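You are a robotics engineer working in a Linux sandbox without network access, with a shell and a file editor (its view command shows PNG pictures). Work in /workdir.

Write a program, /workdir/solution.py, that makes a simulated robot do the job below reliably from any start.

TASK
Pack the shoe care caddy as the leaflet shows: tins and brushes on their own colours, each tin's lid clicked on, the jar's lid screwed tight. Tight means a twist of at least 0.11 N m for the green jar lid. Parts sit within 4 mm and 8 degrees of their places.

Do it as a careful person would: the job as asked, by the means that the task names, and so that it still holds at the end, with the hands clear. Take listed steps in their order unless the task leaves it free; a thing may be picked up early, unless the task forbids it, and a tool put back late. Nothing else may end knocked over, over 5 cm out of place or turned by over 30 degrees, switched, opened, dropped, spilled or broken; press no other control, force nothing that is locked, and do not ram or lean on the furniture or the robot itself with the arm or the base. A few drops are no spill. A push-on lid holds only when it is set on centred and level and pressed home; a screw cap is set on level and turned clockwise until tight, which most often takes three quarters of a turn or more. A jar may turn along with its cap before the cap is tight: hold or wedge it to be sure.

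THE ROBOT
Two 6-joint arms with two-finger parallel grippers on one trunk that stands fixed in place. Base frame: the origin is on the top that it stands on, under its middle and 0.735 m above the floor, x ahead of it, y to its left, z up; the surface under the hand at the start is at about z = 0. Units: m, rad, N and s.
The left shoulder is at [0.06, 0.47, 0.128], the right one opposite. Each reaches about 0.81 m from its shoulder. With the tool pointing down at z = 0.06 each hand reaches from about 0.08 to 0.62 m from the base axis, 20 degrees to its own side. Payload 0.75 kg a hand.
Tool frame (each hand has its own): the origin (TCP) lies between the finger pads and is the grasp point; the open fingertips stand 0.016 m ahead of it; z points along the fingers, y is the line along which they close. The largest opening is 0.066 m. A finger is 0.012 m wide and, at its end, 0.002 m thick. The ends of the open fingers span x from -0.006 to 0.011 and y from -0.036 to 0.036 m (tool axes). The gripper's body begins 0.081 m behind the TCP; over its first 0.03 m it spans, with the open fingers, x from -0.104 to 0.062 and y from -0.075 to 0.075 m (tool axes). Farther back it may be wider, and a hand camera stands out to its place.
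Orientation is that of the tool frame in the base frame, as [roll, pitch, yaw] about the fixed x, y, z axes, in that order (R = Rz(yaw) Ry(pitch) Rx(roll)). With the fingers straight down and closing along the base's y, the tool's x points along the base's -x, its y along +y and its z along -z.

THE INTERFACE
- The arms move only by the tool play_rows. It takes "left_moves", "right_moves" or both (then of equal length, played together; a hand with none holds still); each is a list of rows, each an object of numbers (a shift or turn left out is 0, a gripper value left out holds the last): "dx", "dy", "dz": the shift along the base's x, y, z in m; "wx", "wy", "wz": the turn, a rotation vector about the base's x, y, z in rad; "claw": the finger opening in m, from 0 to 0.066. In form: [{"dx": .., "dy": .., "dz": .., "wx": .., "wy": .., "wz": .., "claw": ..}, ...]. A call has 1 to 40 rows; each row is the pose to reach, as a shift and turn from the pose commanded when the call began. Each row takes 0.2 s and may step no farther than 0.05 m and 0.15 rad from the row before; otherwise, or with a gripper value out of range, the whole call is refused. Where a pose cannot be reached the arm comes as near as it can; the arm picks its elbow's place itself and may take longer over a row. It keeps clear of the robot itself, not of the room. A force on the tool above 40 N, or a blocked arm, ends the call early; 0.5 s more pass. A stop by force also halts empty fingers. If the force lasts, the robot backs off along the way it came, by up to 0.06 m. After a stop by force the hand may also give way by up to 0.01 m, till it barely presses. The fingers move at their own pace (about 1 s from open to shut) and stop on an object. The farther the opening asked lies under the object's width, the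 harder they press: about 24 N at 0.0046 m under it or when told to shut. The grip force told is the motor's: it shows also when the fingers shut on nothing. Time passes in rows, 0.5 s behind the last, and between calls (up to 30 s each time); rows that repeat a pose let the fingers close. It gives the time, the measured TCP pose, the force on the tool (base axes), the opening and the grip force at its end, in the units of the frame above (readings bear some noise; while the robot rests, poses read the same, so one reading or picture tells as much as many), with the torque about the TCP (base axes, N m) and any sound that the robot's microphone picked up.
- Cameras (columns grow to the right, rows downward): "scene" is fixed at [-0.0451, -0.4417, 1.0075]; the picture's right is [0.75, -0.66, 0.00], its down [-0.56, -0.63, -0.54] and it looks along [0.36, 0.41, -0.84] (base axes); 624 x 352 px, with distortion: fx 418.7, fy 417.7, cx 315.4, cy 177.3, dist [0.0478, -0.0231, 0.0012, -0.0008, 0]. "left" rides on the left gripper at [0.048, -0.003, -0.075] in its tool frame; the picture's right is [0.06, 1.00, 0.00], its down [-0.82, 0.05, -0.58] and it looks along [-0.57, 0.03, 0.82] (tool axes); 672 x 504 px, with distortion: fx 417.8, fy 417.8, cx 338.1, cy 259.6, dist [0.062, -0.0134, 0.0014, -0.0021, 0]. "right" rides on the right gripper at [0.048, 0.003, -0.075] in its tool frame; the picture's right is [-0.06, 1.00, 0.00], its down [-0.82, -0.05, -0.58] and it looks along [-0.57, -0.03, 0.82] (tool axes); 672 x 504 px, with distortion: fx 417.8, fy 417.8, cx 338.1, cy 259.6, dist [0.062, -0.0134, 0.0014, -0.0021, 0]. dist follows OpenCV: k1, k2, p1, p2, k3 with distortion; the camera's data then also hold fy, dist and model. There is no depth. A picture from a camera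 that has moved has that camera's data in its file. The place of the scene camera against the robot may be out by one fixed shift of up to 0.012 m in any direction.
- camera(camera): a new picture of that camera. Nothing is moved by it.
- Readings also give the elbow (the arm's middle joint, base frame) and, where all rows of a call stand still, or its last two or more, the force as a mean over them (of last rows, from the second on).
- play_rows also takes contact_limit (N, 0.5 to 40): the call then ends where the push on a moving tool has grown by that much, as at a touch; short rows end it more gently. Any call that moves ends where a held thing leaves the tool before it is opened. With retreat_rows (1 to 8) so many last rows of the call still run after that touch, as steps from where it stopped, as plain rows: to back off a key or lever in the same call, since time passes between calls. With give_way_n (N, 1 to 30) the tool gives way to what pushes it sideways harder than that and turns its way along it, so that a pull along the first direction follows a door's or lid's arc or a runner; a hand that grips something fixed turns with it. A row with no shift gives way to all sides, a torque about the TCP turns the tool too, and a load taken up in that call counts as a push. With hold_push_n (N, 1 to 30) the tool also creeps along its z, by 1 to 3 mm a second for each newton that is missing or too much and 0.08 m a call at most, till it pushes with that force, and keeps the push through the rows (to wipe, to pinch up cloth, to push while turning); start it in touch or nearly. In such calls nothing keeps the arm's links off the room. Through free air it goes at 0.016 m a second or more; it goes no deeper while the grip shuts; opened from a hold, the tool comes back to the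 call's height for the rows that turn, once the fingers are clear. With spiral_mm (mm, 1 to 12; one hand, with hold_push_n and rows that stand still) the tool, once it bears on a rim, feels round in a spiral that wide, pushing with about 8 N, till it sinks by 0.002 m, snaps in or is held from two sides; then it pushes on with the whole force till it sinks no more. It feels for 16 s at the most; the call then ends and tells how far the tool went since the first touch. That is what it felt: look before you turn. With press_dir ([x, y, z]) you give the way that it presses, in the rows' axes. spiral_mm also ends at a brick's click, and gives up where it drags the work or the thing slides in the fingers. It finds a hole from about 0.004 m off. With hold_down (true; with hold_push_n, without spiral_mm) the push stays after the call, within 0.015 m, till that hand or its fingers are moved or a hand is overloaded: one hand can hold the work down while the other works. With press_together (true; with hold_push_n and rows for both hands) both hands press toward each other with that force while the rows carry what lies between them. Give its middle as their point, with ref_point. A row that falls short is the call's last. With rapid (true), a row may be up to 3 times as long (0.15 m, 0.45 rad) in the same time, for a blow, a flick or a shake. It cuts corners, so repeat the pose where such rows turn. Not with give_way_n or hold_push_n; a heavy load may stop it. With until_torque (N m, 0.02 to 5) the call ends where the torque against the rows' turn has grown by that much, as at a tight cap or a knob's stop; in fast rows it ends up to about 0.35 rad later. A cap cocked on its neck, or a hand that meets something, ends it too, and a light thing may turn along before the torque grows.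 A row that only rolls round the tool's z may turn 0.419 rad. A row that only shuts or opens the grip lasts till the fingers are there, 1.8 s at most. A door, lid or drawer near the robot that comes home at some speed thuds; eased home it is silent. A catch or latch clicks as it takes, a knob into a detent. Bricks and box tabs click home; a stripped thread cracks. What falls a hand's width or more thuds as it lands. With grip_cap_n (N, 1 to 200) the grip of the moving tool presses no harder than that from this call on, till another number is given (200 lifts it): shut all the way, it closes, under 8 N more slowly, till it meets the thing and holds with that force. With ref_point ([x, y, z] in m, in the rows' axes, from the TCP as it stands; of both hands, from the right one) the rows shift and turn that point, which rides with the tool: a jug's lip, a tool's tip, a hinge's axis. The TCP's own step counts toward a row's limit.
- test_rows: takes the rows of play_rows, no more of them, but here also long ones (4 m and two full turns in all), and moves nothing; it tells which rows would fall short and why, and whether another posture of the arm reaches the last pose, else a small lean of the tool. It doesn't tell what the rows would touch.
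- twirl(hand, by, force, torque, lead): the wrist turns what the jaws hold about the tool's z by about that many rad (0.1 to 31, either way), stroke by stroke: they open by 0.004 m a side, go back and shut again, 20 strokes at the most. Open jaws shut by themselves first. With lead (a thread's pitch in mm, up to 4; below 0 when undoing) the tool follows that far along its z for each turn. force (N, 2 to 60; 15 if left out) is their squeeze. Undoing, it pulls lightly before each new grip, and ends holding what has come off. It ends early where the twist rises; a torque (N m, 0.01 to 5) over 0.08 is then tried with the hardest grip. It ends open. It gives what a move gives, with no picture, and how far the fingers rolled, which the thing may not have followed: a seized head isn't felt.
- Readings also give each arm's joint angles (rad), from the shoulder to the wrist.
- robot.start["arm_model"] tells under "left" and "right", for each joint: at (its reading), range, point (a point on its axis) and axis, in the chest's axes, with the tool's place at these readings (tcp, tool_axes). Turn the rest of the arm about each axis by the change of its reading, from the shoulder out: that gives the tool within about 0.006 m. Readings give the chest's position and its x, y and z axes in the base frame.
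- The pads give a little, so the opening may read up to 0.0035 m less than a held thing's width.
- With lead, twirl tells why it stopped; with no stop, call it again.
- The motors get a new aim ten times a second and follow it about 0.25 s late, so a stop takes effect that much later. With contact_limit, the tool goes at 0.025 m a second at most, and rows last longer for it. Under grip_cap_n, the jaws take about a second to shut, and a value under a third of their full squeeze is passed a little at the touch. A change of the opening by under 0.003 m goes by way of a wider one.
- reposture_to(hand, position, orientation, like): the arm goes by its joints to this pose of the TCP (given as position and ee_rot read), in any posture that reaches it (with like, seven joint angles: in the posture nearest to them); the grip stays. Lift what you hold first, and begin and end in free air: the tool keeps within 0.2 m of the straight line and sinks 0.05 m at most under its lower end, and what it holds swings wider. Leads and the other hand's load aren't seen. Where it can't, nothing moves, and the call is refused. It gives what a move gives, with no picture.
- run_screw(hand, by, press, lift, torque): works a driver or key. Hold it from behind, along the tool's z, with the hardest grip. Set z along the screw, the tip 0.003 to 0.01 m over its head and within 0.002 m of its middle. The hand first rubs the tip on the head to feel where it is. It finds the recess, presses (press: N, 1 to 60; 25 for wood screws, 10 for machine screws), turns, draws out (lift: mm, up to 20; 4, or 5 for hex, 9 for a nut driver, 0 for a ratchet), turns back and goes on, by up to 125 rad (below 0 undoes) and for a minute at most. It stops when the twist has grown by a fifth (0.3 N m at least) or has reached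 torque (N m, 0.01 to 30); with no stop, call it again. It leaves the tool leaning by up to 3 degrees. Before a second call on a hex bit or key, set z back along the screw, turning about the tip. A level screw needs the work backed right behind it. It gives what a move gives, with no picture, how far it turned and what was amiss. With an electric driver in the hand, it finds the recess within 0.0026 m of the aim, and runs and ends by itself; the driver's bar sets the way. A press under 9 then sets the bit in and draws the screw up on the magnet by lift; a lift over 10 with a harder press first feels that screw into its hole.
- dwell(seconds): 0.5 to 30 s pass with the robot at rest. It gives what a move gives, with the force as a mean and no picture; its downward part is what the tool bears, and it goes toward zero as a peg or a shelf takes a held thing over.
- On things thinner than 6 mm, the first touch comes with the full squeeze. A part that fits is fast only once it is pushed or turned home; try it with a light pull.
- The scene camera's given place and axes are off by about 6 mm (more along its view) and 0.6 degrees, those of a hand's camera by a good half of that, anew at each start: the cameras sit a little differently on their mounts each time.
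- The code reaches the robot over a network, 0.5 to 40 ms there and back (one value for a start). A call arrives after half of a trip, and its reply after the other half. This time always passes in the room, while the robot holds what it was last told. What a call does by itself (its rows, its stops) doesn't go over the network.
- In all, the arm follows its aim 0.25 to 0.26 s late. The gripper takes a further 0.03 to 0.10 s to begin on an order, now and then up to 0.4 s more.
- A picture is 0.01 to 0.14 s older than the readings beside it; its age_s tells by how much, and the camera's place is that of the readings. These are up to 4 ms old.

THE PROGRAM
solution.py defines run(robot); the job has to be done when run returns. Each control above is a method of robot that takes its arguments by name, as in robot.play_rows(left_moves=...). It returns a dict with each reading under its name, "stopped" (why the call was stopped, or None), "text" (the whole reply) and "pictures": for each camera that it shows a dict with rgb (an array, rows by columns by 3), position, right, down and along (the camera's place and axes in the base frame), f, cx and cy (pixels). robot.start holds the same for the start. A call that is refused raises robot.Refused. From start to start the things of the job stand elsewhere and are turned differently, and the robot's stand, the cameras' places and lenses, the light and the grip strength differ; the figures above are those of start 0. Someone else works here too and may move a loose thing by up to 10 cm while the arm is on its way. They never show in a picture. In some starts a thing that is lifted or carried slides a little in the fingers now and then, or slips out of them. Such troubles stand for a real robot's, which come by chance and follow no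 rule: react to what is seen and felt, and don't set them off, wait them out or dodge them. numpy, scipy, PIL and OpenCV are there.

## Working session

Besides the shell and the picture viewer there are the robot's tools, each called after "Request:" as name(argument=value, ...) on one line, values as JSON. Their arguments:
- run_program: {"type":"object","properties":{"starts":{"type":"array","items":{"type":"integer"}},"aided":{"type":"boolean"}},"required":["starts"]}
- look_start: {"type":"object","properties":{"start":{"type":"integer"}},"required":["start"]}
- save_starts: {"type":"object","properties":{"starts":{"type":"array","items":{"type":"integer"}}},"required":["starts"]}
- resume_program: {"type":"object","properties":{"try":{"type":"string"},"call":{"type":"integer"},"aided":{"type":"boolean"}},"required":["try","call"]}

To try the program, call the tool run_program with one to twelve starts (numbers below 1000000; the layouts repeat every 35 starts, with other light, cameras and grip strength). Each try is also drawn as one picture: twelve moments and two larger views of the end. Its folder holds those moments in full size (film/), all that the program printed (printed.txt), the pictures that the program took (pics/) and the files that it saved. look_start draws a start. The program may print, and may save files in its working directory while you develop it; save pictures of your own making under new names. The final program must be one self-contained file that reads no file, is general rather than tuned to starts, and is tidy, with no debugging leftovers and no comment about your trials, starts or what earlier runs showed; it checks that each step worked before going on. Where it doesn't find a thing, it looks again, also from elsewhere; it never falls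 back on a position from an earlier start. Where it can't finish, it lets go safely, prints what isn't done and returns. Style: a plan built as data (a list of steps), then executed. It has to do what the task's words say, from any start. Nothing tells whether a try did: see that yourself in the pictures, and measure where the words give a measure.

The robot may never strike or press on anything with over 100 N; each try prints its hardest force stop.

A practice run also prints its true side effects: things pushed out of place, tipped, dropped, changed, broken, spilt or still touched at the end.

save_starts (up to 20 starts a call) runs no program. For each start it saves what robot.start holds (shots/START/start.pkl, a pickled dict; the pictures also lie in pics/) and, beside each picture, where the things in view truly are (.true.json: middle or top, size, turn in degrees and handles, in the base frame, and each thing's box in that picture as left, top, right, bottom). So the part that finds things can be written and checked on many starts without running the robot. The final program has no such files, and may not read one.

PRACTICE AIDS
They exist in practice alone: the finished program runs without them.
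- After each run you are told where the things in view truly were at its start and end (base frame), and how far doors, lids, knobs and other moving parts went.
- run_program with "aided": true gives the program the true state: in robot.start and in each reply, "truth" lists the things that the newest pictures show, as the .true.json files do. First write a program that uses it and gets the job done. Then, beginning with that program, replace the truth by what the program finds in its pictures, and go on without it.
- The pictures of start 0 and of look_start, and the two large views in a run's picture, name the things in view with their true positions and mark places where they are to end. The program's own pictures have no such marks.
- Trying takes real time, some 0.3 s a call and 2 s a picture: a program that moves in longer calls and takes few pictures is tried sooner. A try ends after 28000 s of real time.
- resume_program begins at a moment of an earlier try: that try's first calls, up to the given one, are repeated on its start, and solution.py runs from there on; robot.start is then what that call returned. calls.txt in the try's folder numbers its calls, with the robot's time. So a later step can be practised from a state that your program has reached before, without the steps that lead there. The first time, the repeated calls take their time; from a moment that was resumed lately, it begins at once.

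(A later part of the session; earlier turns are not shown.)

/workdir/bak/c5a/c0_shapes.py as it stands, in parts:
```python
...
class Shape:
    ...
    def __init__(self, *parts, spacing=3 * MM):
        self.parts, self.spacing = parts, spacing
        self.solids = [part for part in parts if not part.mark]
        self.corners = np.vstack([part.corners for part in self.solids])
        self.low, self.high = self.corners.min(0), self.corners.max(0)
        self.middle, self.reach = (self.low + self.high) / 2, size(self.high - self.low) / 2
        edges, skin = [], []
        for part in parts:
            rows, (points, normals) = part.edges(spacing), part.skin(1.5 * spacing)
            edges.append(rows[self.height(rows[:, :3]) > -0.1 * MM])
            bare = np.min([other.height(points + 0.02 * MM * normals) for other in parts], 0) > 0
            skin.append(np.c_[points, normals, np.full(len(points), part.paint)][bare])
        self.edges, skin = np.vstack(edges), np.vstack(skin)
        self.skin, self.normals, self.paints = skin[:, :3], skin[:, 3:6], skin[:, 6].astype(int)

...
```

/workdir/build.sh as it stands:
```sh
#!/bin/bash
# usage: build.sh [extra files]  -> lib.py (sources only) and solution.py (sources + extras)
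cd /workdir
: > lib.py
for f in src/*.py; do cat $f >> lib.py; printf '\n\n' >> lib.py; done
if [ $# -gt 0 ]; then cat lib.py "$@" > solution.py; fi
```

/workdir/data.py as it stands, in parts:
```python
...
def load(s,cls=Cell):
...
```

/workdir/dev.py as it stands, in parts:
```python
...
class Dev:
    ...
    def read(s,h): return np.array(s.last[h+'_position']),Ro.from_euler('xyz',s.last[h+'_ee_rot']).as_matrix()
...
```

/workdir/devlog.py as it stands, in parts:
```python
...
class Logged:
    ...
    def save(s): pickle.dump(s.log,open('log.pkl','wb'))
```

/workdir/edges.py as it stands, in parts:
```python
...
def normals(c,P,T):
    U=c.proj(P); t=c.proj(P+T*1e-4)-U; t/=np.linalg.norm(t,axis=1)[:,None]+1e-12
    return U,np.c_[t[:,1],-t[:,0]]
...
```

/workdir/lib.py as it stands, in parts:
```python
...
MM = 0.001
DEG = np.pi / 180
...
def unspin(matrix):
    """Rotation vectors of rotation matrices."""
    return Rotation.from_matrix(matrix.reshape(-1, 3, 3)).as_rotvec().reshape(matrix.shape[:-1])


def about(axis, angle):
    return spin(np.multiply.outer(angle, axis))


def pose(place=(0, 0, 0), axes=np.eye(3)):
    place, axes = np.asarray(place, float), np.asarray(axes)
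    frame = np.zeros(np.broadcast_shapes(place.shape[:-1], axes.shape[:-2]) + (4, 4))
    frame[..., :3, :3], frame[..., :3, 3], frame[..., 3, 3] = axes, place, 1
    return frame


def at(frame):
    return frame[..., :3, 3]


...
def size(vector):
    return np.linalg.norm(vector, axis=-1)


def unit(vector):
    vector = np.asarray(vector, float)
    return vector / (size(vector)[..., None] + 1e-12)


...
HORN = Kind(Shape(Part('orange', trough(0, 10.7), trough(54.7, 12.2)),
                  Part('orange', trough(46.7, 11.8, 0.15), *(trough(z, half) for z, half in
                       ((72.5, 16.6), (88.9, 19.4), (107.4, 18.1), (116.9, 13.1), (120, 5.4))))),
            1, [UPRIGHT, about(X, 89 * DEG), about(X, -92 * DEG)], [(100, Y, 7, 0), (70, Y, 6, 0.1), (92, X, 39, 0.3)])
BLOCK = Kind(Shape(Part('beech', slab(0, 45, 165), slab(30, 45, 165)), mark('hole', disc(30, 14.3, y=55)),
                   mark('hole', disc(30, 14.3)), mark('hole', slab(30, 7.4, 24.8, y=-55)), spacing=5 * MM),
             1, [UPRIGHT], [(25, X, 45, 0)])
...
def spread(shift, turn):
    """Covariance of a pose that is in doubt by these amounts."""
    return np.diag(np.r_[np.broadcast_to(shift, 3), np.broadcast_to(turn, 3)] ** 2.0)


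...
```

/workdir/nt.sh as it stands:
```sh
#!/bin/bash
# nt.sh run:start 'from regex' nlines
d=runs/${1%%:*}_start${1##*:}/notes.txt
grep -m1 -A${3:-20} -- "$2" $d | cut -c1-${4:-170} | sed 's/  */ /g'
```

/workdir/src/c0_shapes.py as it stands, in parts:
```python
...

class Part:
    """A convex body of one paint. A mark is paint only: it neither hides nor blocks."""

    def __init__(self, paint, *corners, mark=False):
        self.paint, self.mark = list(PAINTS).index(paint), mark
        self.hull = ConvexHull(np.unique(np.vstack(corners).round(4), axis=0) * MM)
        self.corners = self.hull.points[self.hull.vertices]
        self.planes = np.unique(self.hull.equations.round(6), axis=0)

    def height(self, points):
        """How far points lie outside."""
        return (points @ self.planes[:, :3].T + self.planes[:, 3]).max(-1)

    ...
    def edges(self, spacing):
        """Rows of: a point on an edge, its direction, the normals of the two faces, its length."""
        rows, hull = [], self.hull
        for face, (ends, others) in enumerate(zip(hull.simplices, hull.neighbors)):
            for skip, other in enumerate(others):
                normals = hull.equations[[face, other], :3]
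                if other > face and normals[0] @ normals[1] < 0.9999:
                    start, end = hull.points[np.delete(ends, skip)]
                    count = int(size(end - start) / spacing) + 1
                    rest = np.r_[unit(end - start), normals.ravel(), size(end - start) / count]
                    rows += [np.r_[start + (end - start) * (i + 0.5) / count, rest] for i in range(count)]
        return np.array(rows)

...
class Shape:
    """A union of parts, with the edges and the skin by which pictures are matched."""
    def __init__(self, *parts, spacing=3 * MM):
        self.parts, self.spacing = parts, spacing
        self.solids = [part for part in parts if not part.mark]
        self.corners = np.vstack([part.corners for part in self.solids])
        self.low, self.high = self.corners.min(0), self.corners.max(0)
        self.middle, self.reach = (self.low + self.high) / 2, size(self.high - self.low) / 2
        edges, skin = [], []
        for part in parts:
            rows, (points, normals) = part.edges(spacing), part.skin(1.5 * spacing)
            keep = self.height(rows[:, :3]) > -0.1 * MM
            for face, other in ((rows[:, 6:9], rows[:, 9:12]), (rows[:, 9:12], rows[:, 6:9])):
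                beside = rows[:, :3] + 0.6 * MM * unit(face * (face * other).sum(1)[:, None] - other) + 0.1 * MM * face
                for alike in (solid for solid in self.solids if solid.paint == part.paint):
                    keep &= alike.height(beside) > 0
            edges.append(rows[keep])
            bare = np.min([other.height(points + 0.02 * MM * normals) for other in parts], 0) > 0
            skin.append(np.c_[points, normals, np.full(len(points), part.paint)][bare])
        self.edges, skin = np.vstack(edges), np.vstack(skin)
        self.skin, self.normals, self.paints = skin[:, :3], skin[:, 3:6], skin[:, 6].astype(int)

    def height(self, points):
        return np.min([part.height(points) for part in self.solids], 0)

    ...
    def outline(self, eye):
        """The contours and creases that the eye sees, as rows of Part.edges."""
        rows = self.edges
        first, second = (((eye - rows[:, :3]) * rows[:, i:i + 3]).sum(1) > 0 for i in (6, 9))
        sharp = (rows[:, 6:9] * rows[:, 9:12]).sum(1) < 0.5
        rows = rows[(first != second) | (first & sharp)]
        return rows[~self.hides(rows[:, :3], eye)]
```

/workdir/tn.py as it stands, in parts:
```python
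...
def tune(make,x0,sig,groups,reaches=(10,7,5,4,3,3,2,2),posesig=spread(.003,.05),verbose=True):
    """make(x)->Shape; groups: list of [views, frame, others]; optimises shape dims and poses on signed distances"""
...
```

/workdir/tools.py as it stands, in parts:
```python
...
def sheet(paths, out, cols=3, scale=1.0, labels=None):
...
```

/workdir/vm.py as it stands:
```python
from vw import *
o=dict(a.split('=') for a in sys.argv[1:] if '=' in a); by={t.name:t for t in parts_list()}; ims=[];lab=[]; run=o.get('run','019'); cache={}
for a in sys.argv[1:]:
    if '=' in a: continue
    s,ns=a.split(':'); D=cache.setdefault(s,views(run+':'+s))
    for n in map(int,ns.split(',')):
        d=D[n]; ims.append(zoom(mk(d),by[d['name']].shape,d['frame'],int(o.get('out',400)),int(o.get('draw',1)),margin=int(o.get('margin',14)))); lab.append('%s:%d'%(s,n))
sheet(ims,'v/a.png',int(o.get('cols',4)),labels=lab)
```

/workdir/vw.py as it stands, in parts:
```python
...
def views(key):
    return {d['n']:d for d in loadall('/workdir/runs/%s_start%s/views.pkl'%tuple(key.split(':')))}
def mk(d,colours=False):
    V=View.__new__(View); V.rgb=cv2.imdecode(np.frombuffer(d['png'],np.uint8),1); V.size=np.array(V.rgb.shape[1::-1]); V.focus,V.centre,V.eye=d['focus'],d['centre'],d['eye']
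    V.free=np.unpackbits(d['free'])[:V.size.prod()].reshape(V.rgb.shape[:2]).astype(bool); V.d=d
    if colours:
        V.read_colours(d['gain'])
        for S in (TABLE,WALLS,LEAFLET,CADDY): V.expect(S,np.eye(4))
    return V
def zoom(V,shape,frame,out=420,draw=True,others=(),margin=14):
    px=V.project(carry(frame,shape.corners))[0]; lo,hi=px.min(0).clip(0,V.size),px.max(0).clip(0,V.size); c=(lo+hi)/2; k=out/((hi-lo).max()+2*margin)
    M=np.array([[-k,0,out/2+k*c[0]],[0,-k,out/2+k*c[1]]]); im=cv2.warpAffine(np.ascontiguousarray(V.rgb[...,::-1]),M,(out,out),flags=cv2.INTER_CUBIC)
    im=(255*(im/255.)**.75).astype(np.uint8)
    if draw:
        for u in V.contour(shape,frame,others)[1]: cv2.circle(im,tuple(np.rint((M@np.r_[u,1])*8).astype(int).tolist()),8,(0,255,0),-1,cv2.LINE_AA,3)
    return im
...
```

```bash
cd /workdir && ./build.sh && for s in 36 47 62; do echo == $s; ./nt.sh 019:$s "STEP place horn" 22 190; done; python3 vm.py run=019 36:22,23,24 47:21,22 40:20,21 51:23 out=480 draw=0
```

```text
== 36
 125 356 STEP place horn
 125 356 LEG horn right 1.57 from [ 94.2 -340.2 12.2] z [ 3.2 71.3 -70. ] to home
 128 368 refit p22 horn cad 0.50 sh 0.54 od 1.42 move [ 2.8 0.3 7.3 47.8 -7.8 19.4] err [ 2.8 -2.4 7.3] tilt 4/2
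 130 374 at grip [-1. -0.5 -1. -0.8 3.9 2.3]
 131 375 closed 5.60 7.00 33.20
 135 388 held p23 horn cad 0.98 sh 0.53 od 1.42 move [ 1.6 -2. -0.9 -21.3 -7. -11.6] err [-0.3 -1. 4.3] tilt 1/3
 135 388 lower 38.00 miss [ 0.2 2.2 -36.3 20.5 -0. 9.1] tool [1. 0.3 0.8]
 137 391 held p24 horn cad 0.99 sh 0.41 od 1.38 move [ 0.6 -1.7 -0.6 -20.4 -4.7 3.8] err [-0.3 -1.3 3.9] tilt 1/2
 137 391 lower 27.00 miss [ -0.1 1.8 -24. 23.8 5.1 -6.6] tool [ 0.6 -0.3 2.4]
 139 395 held p25 horn cad 0.92 sh 0.62 od 1.53 move [ 1.5 -0.3 -0.7 -11.1 -12.4 19.2] err [ 1.3 -0.5 3. ] tilt 1/2
 139 395 down [ -2.3 0.6 -3. 19. 16. -20.5]
 141 397 held p26 horn cad 0.92 sh 0.62 od 1.52 move [ 0.2 -1.6 -0.1 -16.3 -2.1 4.6] err [ 1.6 -0.9 2.8] tilt 1/2
 141 397 down [ -2.5 1. -2.9 18.3 15.3 -22. ]
 144 401 refit p27 horn cad 0.97 sh 0.62 od 1.67 move [-3. -6.6 3.7 5.2 13.9 28.9] err [ 0.4 -5.8 6.5] tilt 1/0
 144 401 LEG horn left 0.16 from [74.6 0.4 28.5] z [ 1.5 -27.1 -96.3] to home
 147 412 refit p28 horn cad 0.95 sh 0.58 od 1.14 move [ -1. 10.2 -0.1 124.9 30. -78.4] err [ 0.9 -3.1 6.1] tilt 7/0
 151 425 at grip [-0.2 0.5 1.6 -0.4 2.3 -3.4]
 152 426 closed 5.30 7.00 32.70
 156 436 held p29 horn cad 0.95 sh 0.33 od 1.13 move [ 3.7 -6. -8.6 -141.7 -35.9 46.7] err [-0.2 -0.7 -3.5] tilt 9/7
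 156 436 lower 38.00 miss [ -3.4 7.2 -30.2 144.7 40.7 -43.1] tool [ 0.7 0.8 -0.8]
 156 436 TROUBLE out of reach
 158 439 held p30 horn cad 0.99 sh 0.29 od 1.22 move [-0.8 1.1 0.2 11.5 5.9 3.2] err [-0.7 -0.4 -3.8] tilt 7/7
 158 439 RECOVER FAILED the grip does not suit the place
== 47
 128 355 STEP place horn
 128 355 LEG horn right 1.56 from [ 94.6 -340.9 12. ] z [ 2.5 71. -70.3] to home
 131 367 refit p21 horn cad 0.91 sh 0.59 od 0.95 move [ -0.8 -1.5 -0.1 -12.3 5.3 24.7] err [-0.1 -1. -0.2] tilt 2/2
 133 373 at grip [-0.2 0.1 0.4 0.2 1.3 -0.8]
 134 374 closed 5.60 7.00 33.20
 138 387 held p22 horn cad 0.98 sh 0.60 od 0.99 move [ -1.4 35.6 21.4 394.1 38.6 -51.5] err [-0.6 12.5 17.4] tilt 22/1
 138 387 lower 38.00 miss [ 2.2 -33.2 -56.9 -388.8 -37.7 52.3] tool [0.9 1.9 2.4]
 138 387 TROUBLE out of reach
 140 390 held p23 horn cad 1.00 sh 0.50 od 1.09 move [ 0.2 -0.8 -1.2 -11. 1.2 -4.4] err [-0.4 11.8 17.1] tilt 22/1
 140 390 RECOVER FAILED the grip does not suit the place
 142 393 held p24 horn cad 0.99 sh 0.49 od 1.12 move [ 0.2 -1.5 -1.6 -22.4 -1. -8.2] err [-0.7 11.2 15. ] tilt 21/1
 142 393 RECOVER FAILED the grip does not suit the place
 142 393 RECOVER FAILED out of reach
 142 393 RECOVER FAILED out of reach
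 143 399 END cpu 33.51
== 62
 132 366 STEP place horn
 132 366 LEG horn right 1.56 from [ 94.6 -341.1 12.3] z [ 3.2 70.7 -70.6] to home
 135 378 refit p24 horn cad 1.00 sh 0.42 od 1.28 move [-1.4 -0.9 -0.6 2.9 10.4 -3.2] err [-0.7 -1.1 -0.3] tilt 2/2
 137 385 at grip [-0.5 0.7 1.2 1.3 -5.6 2.9]
 138 386 closed 5.60 7.00 30.30
 142 399 held p25 horn cad 0.99 sh 0.59 od 0.25 move [ -8.1 50.6 2.8 441.2 93.4 -17.8] err [-3.7 23.9 -2.3] tilt 25/1
 142 399 lower 38.00 miss [ 9.2 -46.1 -38.4 -433.2 -99. 18.7] tool [0.5 3.7 2.4]
 142 399 TROUBLE out of reach
 144 402 held p26 horn cad 0.98 sh 0.62 od 0.57 move [-0.6 -0.9 -0. -8.8 7.8 -2.2] err [-4.2 24. -2.7] tilt 25/1
 144 402 RECOVER FAILED the grip does not suit the place
 146 406 held p27 horn cad 0.96 sh 0.63 od 0.51 move [-0.2 0.7 1.1 13.1 -0.8 2.6] err [-4.4 23.6 -1.7] tilt 26/1
 146 406 RECOVER FAILED the grip does not suit the place
 146 406 RECOVER FAILED out of reach
 146 406 RECOVER FAILED out of reach
 148 413 END cpu 38.45
```

View /workdir/v/a.png

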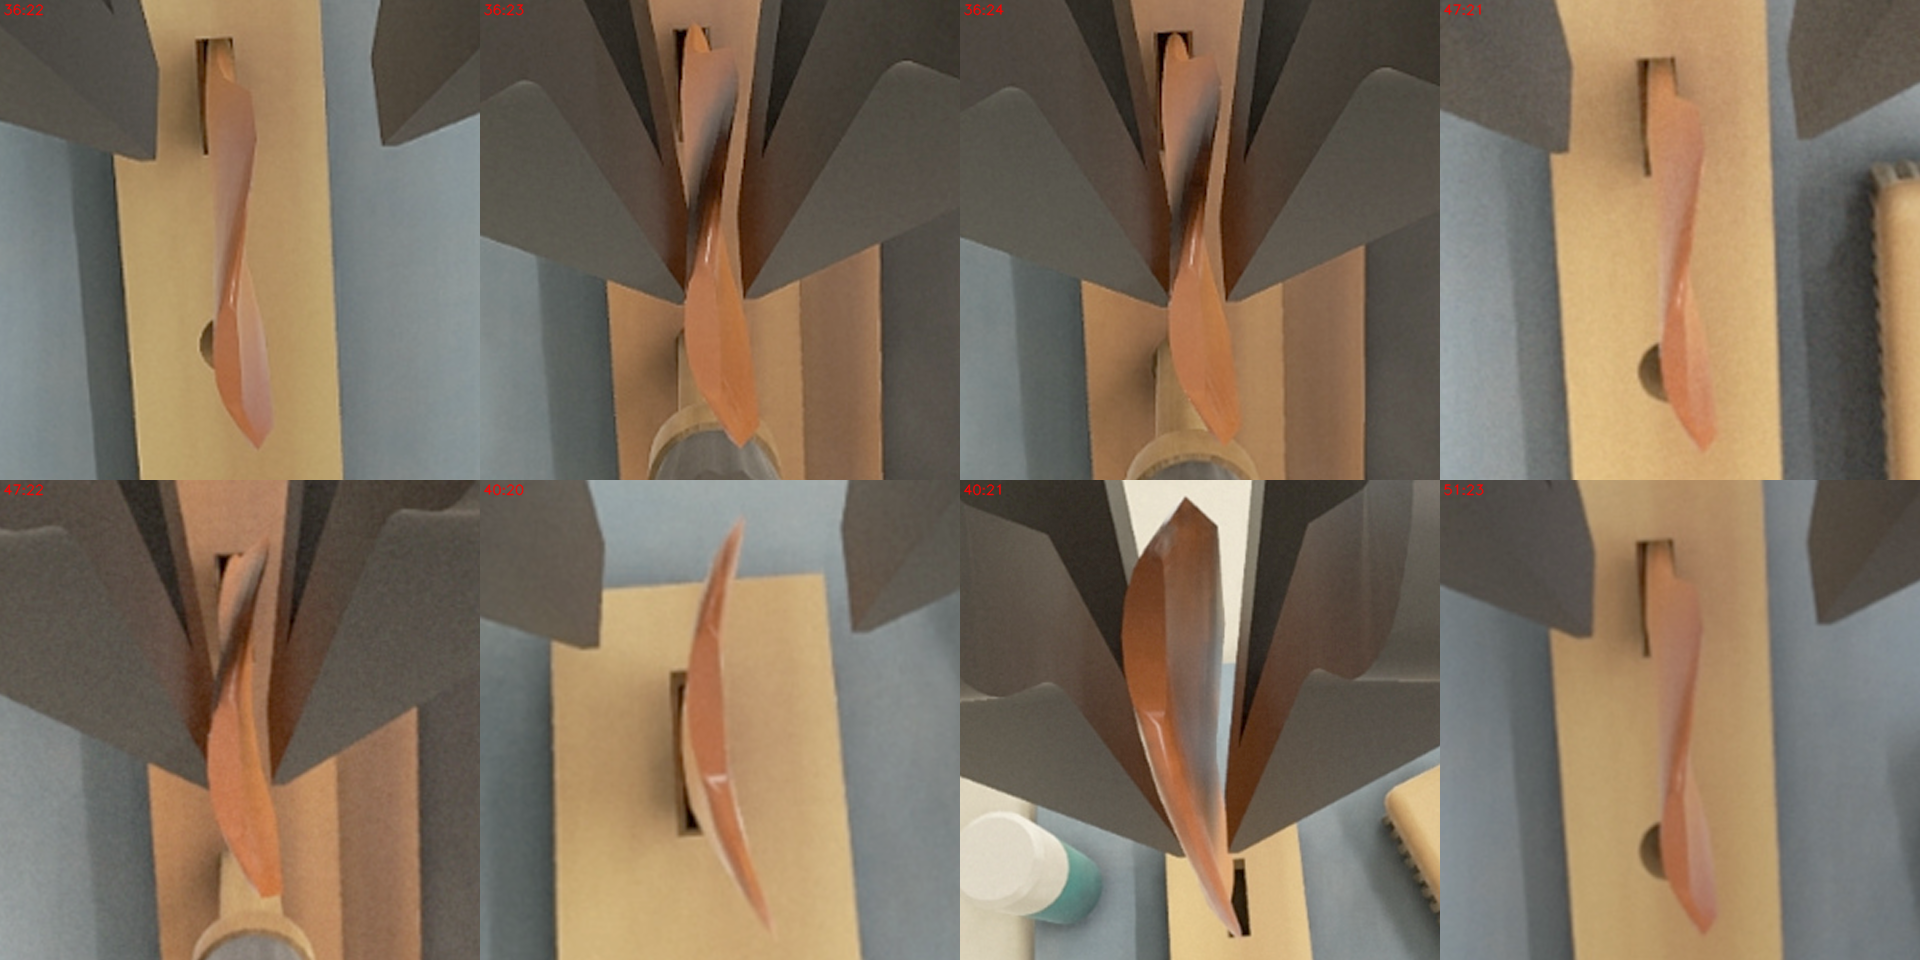

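```bash
cd /workdir && cat > h1.py <<'E'
from vw import *
D=views('012:3'); F=pose((.094,-.3405,.012),about(Y,-2*DEG)@about(Z,np.pi/2))
sheet([zoom(mk(D[n]),HORN.shape,F,600,False) for n in range(1,7)],'v/a.png',3,labels=list('123456'))
import json
T=json.load(open('truth_all.json'))
print(type(T), list(T)[:3] if isinstance(T,dict) else len(T))
E
python3 h1.py; grep -rh -A12 '"pocket horn"' shots/0/*.true.json shots/0/pics/*.true.json 2>/dev/null | head -30
```

```text
<class 'dict'> ['0', '1', '2']
{"time_s": 0.0, "things": [{"name": "red wax tin", "centre": [0.45, 0.497, 0.016], "size": [0.05, 0.05, 0.022], "yaw": -112.0, "tilt": 12, "foot_top_z": [-0.002, 0.033], "box": [490, 180, 543, 213]}, {"name": "blue wax tin", "centre": [0.387, 0.264, 0.019], "size": [0.05, 0.05, 0.022], "yaw": -90.0, "tilt": 0, "foot_top_z": [0.008, 0.03], "box": [246, 94, 306, 160]}, {"name": "yellow wax tin", "centre": [0.384, 0.364, 0.019], "size": [0.05, 0.05, 0.022], "yaw": -170.0, "tilt": 0, "foot_top_z": [0.008, 0.03], "box": [362, 101, 420, 165]}, {"name": "shoe cream jar", "centre": [0.264, 0.267, 0.033], "size": [0.044, 0.044, 0.049], "yaw": -79.0, "tilt": 0, "foot_top_z": [0.008, 0.057]}, {"name": "black travel brush", "centre": [0.292, -0.218, 0.025], "size": [0.12, 0.04, 0.034], "yaw": -88.0, "tilt": 0, "foot_top_z": [0.008, 0.042]}, {"name": "beige travel brush", "centre": [0.555, -0.248, 0.02], "size": [0.12, 0.04, 0.034], "yaw": -94.0, "tilt": 81, "foot_top_z": [-0.003, 0.042]}, {"name": "dauber brush", "centre": [0.513, 0.138, 0.06], "size": [0.026, 0.026, 0.104], "yaw": 64.0, "tilt": 0, "foot_top_z": [0.008, 0.112]}, {"name": "dauber brush", "centre": [0.515, -0.026, 0.06], "size": [0.026, 0.026, 0.104], "yaw": 129.0, "tilt": 0, "foot_top_z": [0.008, 0.112]}, {"name": "pocket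 horn", "centre": [0.449, -0.299, 0.072], "size": [0.038, 0.008, 0.12], "yaw": -90.0, "tilt": 2, "foot_top_z": [0.012, 0.132]}, {"name": "suede eraser", "centre": [0.469, -0.442, 0.01], "size": [0.04, 0.02, 0.058], "yaw": 21.0, "tilt": 90, "foot_top_z": [0.0, 0.02]}, {"name": "proofing stick", "centre": [0.22, -0.207, 0.047], "size": [0.026, 0.026, 0.078], "yaw": 61.0, "tilt": 0, "foot_top_z": [0.008, 0.086]}, {"name": "red wax lid", "centre": [0.498, 0.268, 0.013], "size": [0.054, 0.054, 0.01], "yaw": -104.0, "tilt": 0, "foot_top_z": [0.008, 0.018], "box": [256, 207, 308, 255]}, {"name": "blue wax lid", "centre": [0.318, 0.463, 0.013], "size": [0.054, 0.054, 0.01], "yaw": 148.0, "tilt": 0, "foot_top_z": [0.008, 0.018], "box": [487, 19, 562, 96]}, {"name": "yellow wax lid", "centre": [0.202, 0.345, 0.012], "size": [0.054, 0.054, 0.01], "yaw": -27.0, "tilt": 15, "foot_top_z": [-0.002, 0.026]}, {"name": "green jar lid", "centre": [0.509, 0.357, 0.015], "size": [0.041, 0.041, 0.014], "yaw": -105.0, "tilt": 0, "foot_top_z": [0.008, 0.022], "box": [346, 227, 386, 266]}, {"name": "drying block", "centre": [0.452, -0.243, 0.023], "size": [0.165, 0.045, 0.03], "yaw": -90.0, "tilt": 0, "foot_top_z": [0.008, 0.038]}]}
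--
{"time_s": 0.0, "things": [{"name": "red wax tin", "centre": [0.45, 0.497, 0.016], "size": [0.05, 0.05, 0.022], "yaw": -112.0, "tilt": 12, "foot_top_z": [-0.002, 0.033]}, {"name": "blue wax tin", "centre": [0.387, 0.264, 0.019], "size": [0.05, 0.05, 0.022], "yaw": -90.0, "tilt": 0, "foot_top_z": [0.008, 0.03]}, {"name": "yellow wax tin", "centre": [0.384, 0.364, 0.019], "size": [0.05, 0.05, 0.022], "yaw": -170.0, "tilt": 0, "foot_top_z": [0.008, 0.03]}, {"name": "shoe cream jar", "centre": [0.264, 0.267, 0.033], "size": [0.044, 0.044, 0.049], "yaw": -79.0, "tilt": 0, "foot_top_z": [0.008, 0.057]}, {"name": "black travel brush", "centre": [0.292, -0.218, 0.025], "size": [0.12, 0.04, 0.034], "yaw": -88.0, "tilt": 0, "foot_top_z": [0.008, 0.042]}, {"name": "beige travel brush", "centre": [0.555, -0.248, 0.02], "size": [0.12, 0.04, 0.034], "yaw": -94.0, "tilt": 81, "foot_top_z": [-0.003, 0.042], "box": [679, 224, 688, 227]}, {"name": "dauber brush", "centre": [0.513, 0.138, 0.06], "size": [0.026, 0.026, 0.104], "yaw": 64.0, "tilt": 0, "foot_top_z": [0.008, 0.112]}, {"name": "dauber brush", "centre": [0.515, -0.026, 0.06], "size": [0.026, 0.026, 0.104], "yaw": 129.0, "tilt": 0, "foot_top_z": [0.008, 0.112]}, {"name": "pocket horn", "centre": [0.449, -0.299, 0.072], "size": [0.038, 0.008, 0.12], "yaw": -90.0, "tilt": 2, "foot_top_z": [0.012, 0.132], "box": [608, 131, 689, 187]}, {"name": "suede eraser", "centre": [0.469, -0.442, 0.01], "size": [0.04, 0.02, 0.058], "yaw": 21.0, "tilt": 90, "foot_top_z": [0.0, 0.02], "box": [331, 122, 433, 216]}, {"name": "proofing stick", "centre": [0.22, -0.207, 0.047], "size": [0.026, 0.026, 0.078], "yaw": 61.0, "tilt": 0, "foot_top_z": [0.008, 0.086]}, {"name": "red wax lid", "centre": [0.498, 0.268, 0.013], "size": [0.054, 0.054, 0.01],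 "yaw": -104.0, "tilt": 0, "foot_top_z": [0.008, 0.018]}, {"name": "blue wax lid", "centre": [0.318, 0.463, 0.013], "size": [0.054, 0.054, 0.01], "yaw": 148.0, "tilt": 0, "foot_top_z": [0.008, 0.018]}, {"name": "yellow wax lid", "centre": [0.202, 0.345, 0.012], "size": [0.054, 0.054, 0.01], "yaw": -27.0, "tilt": 15, "foot_top_z": [-0.002, 0.026]}, {"name": "green jar lid", "centre": [0.509, 0.357, 0.015], "size": [0.041, 0.041, 0.014], "yaw": -105.0, "tilt": 0, "foot_top_z": [0.008, 0.022]}, {"name": "drying block", "centre": [0.452, -0.243, 0.023], "size": [0.165, 0.045, 0.03], "yaw": -90.0, "tilt": 0, "foot_top_z": [0.008, 0.038], "box": [552, 77, 690, 179]}]}
--
{"time_s": 0.0, "things": [{"name": "red wax tin", "centre": [0.45, 0.497, 0.016], "size": [0.05, 0.05, 0.022], "yaw": -112.0, "tilt": 12, "foot_top_z": [-0.002, 0.033], "box": [231, 69, 248, 84]}, {"name": "blue wax tin", "centre": [0.387, 0.264, 0.019], "size": [0.05, 0.05, 0.022], "yaw": -90.0, "tilt": 0, "foot_top_z": [0.008, 0.03], "box": [258, 119, 275, 136]}, {"name": "yellow wax tin", "centre": [0.384, 0.364, 0.019], "size": [0.05, 0.05, 0.022], "yaw": -170.0, "tilt": 0, "foot_top_z": [0.008, 0.03], "box": [238, 101, 255, 117]}, {"name": "shoe cream jar", "centre": [0.264, 0.267, 0.033], "size": [0.044, 0.044, 0.049], "yaw": -79.0, "tilt": 0, "foot_top_z": [0.008, 0.057], "box": [221, 135, 244, 158]}, {"name": "black travel brush", "centre": [0.292, -0.218, 0.025], "size": [0.12, 0.04, 0.034], "yaw": -88.0, "tilt": 0, "foot_top_z": [0.008, 0.042], "box": [333, 237, 378, 282]}, {"name": "beige travel brush", "centre": [0.555, -0.248, 0.02], "size": [0.12, 0.04, 0.034], "yaw": -94.0, "tilt": 81, "foot_top_z": [-0.003, 0.042], "box": [414, 187, 455, 228]}, {"name": "dauber brush", "centre": [0.513, 0.138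, 0.06], "size": [0.026, 0.026, 0.104], "yaw": 64.0, "tilt": 0, "foot_top_z": [0.008, 0.112], "box": [322, 107, 331, 134]}, {"name": "dauber brush", "centre": [0.515, -0.026, 0.06], "size": [0.026, 0.026, 0.104], "yaw": 129.0, "tilt": 0, "foot_top_z": [0.008, 0.112], "box": [361, 141, 373, 168]}, {"name": "pocket horn", "centre": [0.449, -0.299, 0.072], "size": [0.038, 0.008, 0.12], "yaw": -90.0, "tilt": 2, "foot_top_z": [0.012, 0.132], "box": [420, 223, 435, 246]}, {"name": "suede eraser", "centre": [0.469, -0.442, 0.01], "size": [0.04, 0.02, 0.058], "yaw": 21.0, "tilt": 90, "foot_top_z": [0.0, 0.02], "box": [456, 270, 484, 293]}, {"name": "proofing stick", "centre": [0.22, -0.207, 0.047], "size": [0.026, 0.026, 0.078], "yaw": 61.0, "tilt": 0, "foot_top_z": [0.008, 0.086], "box": [324, 261, 336, 282]}, {"name": "red wax lid", "centre": [0.498, 0.268, 0.013], "size": [0.054, 0.054, 0.01], "yaw": -104.0, "tilt": 0, "foot_top_z": [0.008, 0.018], "box": [286, 103, 303, 117]}, {"name": "blue wax lid", "centre": [0.318, 0.463, 0.013], "size": [0.054, 0.054, 0.01], "yaw": 148.0, "tilt": 0, "foot_top_z": [0.008, 0.018], "box": [203, 96, 220, 110]}, {"name": "yellow wax lid", "centre": [0.202, 0.345, 0.012], "size": [0.054, 0.054, 0.01], "yaw": -27.0, "tilt": 15, "foot_top_z": [-0.002, 0.026], "box": [192, 135, 210, 153]}, {"name": "green jar lid", "centre": [0.509, 0.357, 0.015], "size": [0.041, 0.041, 0.014], "yaw": -105.0, "tilt": 0, "foot_top_z": [0.008, 0.022], "box": [273, 86, 286, 98]}, {"name": "drying block", "centre": [0.452, -0.243, 0.023], "size": [0.165, 0.045, 0.03], "yaw": -90.0, "tilt": 0, "foot_top_z": [0.008, 0.038], "box": [377, 200, 438, 259]}]}
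```

View /workdir/v/a.png

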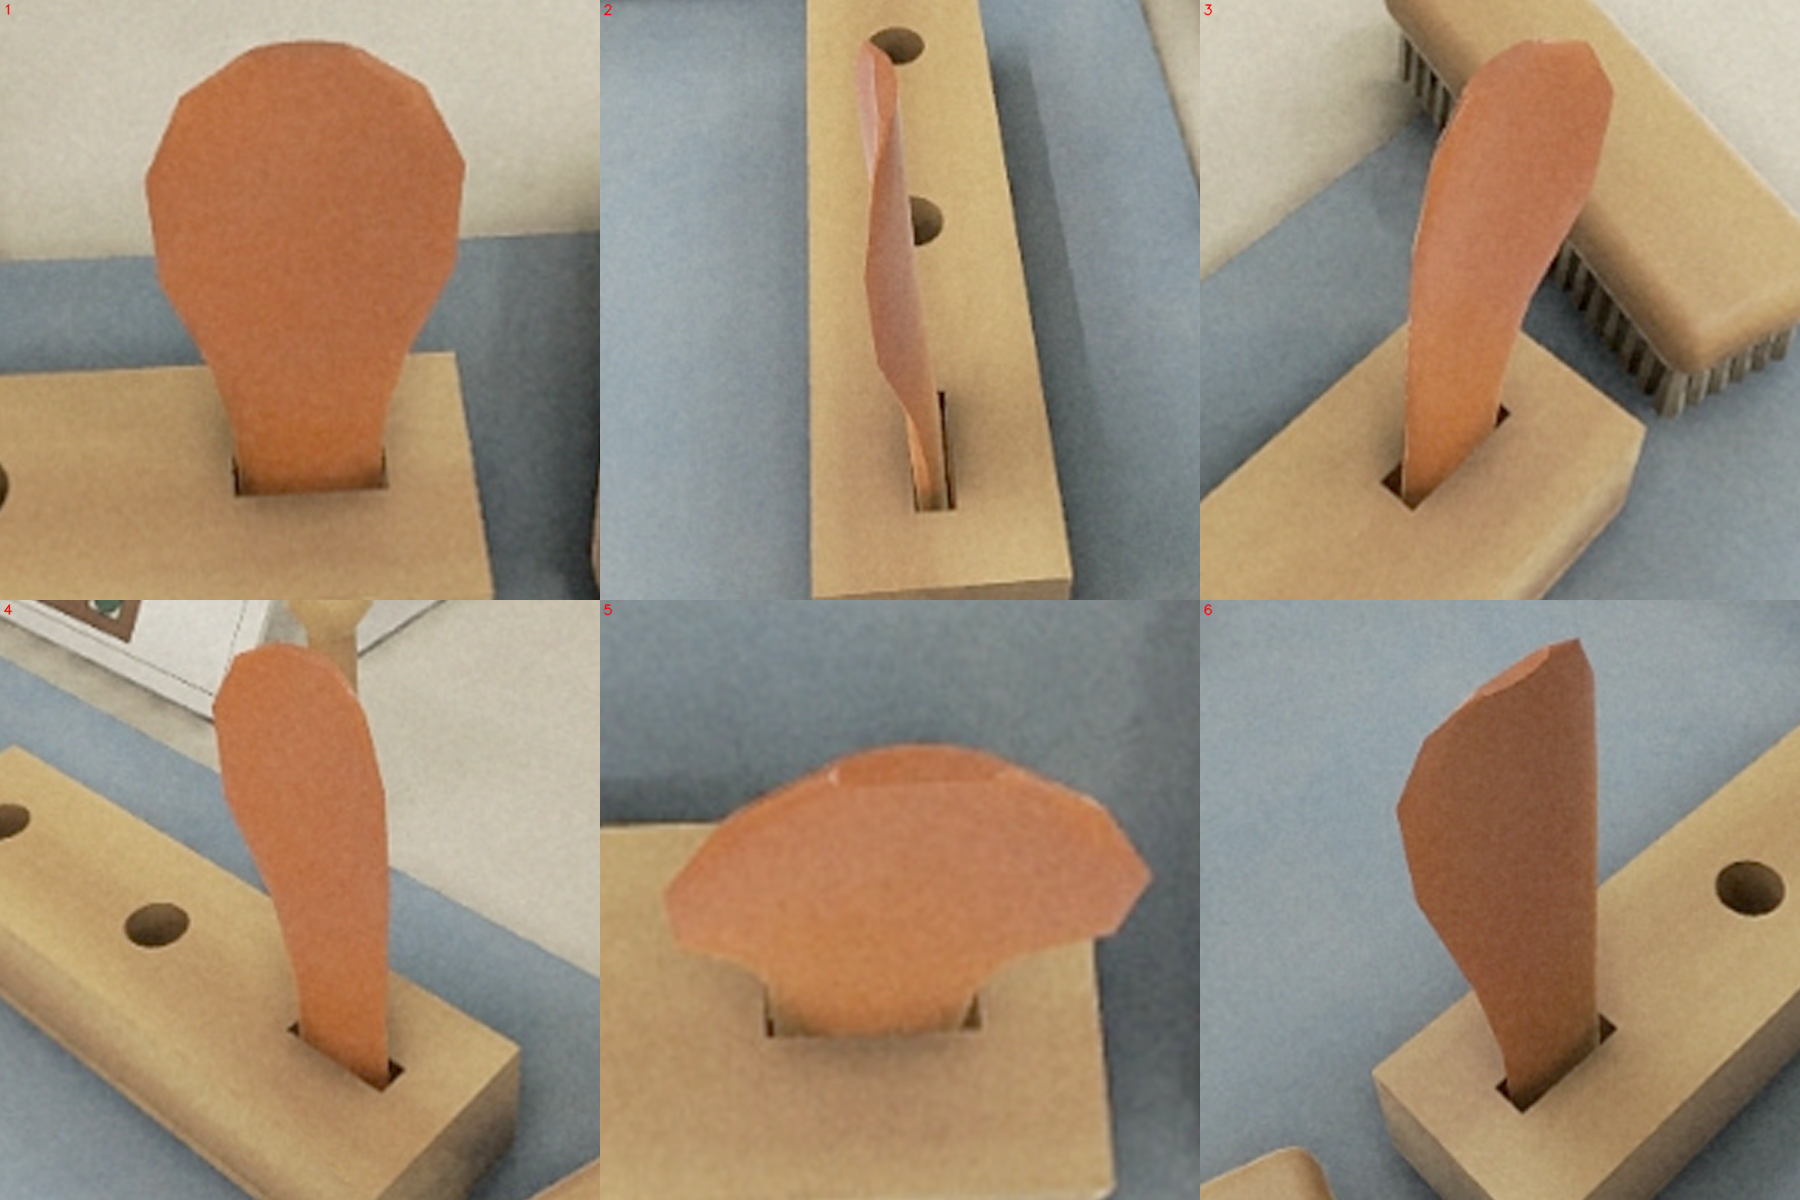

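```bash
cd /workdir && python3 - <<'E'
import re
p='src/c0_shapes.py'; s=open(p).read()
s=s.replace('''class Part:
''','''def edge_rows(start, end, normals, spacing):
    """Rows of: a point on an edge, its direction, the normals of its two faces, its share of the length."""
    count = int(size(end - start) / spacing) + 1
    rest = np.r_[unit(end - start), np.ravel(normals), size(end - start) / count]
    return [np.r_[start + (end - start) * (i + 0.5) / count, rest] for i in range(count)]


class Part:
''')
s=s.replace('''        """Rows of: a point on an edge, its direction, the normals of the two faces, its length."""
        rows, hull''','''        rows, hull''')
s=s.replace('''                    start, end = hull.points[np.delete(ends, skip)]
                    count = int(size(end - start) / spacing) + 1
                    rest = np.r_[unit(end - start), normals.ravel(), size(end - start) / count]
                    rows += [np.r_[start + (end - start) * (i + 0.5) / count, rest] for i in range(count)]
''','''                    rows += edge_rows(*hull.points[np.delete(ends, skip)], normals, spacing)
''')
s=s.replace('''            keep = self.height(rows[:, :3]) > -0.1 * MM
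            for face, other in ((rows[:, 6:9], rows[:, 9:12]), (rows[:, 9:12], rows[:, 6:9])):
                beside = rows[:, :3] + 0.6 * MM * unit(face * (face * other).sum(1)[:, None] - other) + 0.1 * MM * face
                for alike in (solid for solid in self.solids if solid.paint == part.paint):
                    keep &= alike.height(beside) > 0
            edges.append(rows[keep])
''','''            edges.append(rows[self.height(rows[:, :3]) > -0.1 * MM])
''')
s=s.replace("as rows of Part.edges","as edge rows")
s+='''

def shell(paint, rings):
    """A thin, dished body. Each ring gives its height, half width, thickness, middle y and how far its edges curl."""
    angles = np.radians([0, 25, 48, 70, 90, 110, 132, 155, 180, 205, 228, 250, 270, 290, 312, 335])
    grid = np.array([np.c_[half * np.cos(angles), y + thick / 2 * np.sin(angles) + curl * np.cos(angles) ** 2,
                           np.full(16, z)] for z, half, thick, y, curl in rings])
    shape = Shape(*(Part(paint, *grid[ring:ring + 2, np.r_[side:side + 3, -side - 2:1 - side]])
                    for ring in range(len(rings) - 1) for side in (0, 2, 4, 6)))
    grid, after = grid * MM, np.roll(grid, -1, 1) * MM
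    faces = np.vstack([[[-Z] * 16], unit(np.cross(after[1:] - grid[:-1], grid[1:] - after[:-1])), [[Z] * 16]])
    rows = []
    for ring, side in np.ndindex(grid.shape[:2]):
        rows += edge_rows(grid[ring, side], after[ring, side], faces[ring:ring + 2, side], shape.spacing)
        if ring:
            rows += edge_rows(*grid[ring - 1:ring + 1, side], faces[ring, [side - 1, side]], shape.spacing)
    shape.edges = np.array(rows)
    return shape
'''
open(p,'w').write(s)
E
./build.sh && cat > t_horn.py <<'E'
from tn import *
import time
D=views('012:3'); vs=[mk(D[n]) for n in range(1,7)]
def rings(x):
    z=np.r_[0,x[0:6],120]; h=x[6:14]; c=x[14:22]; ts,tb,tt=x[22:25]; t=np.r_[ts,ts,ts,tb,tb,tb,tt,tt]; y=np.r_[x[25],x[25:32]]
    return np.c_[z,h,t,y,c]
make=lambda x:shell('orange',rings(x))
x0=np.r_[40,54,72,90,108,117, 11.2,11.2,12.2,16.8,19,18,13,5.5, 2,2,2.5,5,6.5,6,3.2,.6, 2.6,2.4,2.2, [-1.5]*7]
sig=np.r_[[4,4,4,4,3,1.5],[1.]*8,[1.5]*8,[.7]*3,[.1]+[.8]*6]
F=pose((.094,-.3405,.012),about(Y,-2*DEG)@about(Z,np.pi/2)); B=[(BLOCK.shape,pose((.0942,-.285,.008)))]
G=[[vs,F,B]]; PS=[spread([.002,.002,.0005],[.01,.02,.05])]
for k,n in (('36',22),('47',21),('40',20),('51',23),('62',24)):
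    G.append([[mk(views('019:'+k)[n])],F,B]); PS.append(spread([.002,.002,.001],[.01,.02,.04]))
t=time.time(); make(x0); print(time.time()-t)
if len(sys.argv)>1: x0=np.load('/tmp/hx.npy'); 
import tn
x,Fs=tune(make,x0,sig,G,(10,7,5,4,3,3,2,2),np.array(PS)); np.save('/tmp/hx.npy',x); print(rings(x).round(2).tolist())
S=make(x); print(S.low*1e3,S.high*1e3)
for F in Fs: print(at(F)*1e3,unspin(F[:3,:3]@about(Z,-np.pi/2))*1e3)
sheet([zoom(V,S,F,460,True,B) for g,F in zip(G,Fs) for V in g[0]],'v/a.png',4)
E
OMP_NUM_THREADS=1 python3 t_horn.py
```

```text
0.06071615219116211
x [38.77, 53.66, 73.45, 85.69, 105.52, 116.98, 11.14, 11.48, 12.91, 16.51, 19.05, 19.02, 13.54, 4.87, 1.57, 0.93, 1.92, 4.16, 5.81, 5.11, 3.42, 0.29, 3.06, 1.23, 0.36, -1.54, -1.35, -1.05, -1.23, -0.87, -1.65, -2.0] 
sd [2.16, 2.05, 1.27, 0.82, 0.38, 0.28, 0.8, 0.2, 0.34, 0.2, 0.08, 0.1, 0.18, 0.2, 0.94, 0.23, 0.34, 0.26, 0.09, 0.1, 0.08, 0.09, 0.18, 0.15, 0.05, 0.09, 0.25, 0.18, 0.08, 0.07, 0.04, 0.05] rms 0.37
[[0.0, 11.14, 3.06, -1.54, 1.57], [38.77, 11.48, 3.06, -1.54, 0.93], [53.66, 12.91, 3.06, -1.35, 1.92], [73.45, 16.51, 1.23, -1.05, 4.16], [85.69, 19.05, 1.23, -1.23, 5.81], [105.52, 19.02, 1.23, -0.87, 5.11], [116.98, 13.54, 0.36, -1.65, 3.42], [120.0, 4.87, 0.36, -2.0, 0.29]]
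[-19.   -3.1   0. ] [ 19.    4.6 120. ]
[  94.2 -341.    12.4] [  0.6 -39.5  -1.7]
[  96.4 -341.4   11.7] [  1.8 -51.  -89.4]
[  93.5 -341.    11.8] [  2.1 -35.6  -2.3]
[  93.9 -340.    12.1] [  1.3 -42.1   8.9]
[  93.5 -340.9   12.8] [ -3.3 -38.7  -2.5]
[  92.3 -341.3   11.7] [  1.  -31.3   0.4]
```

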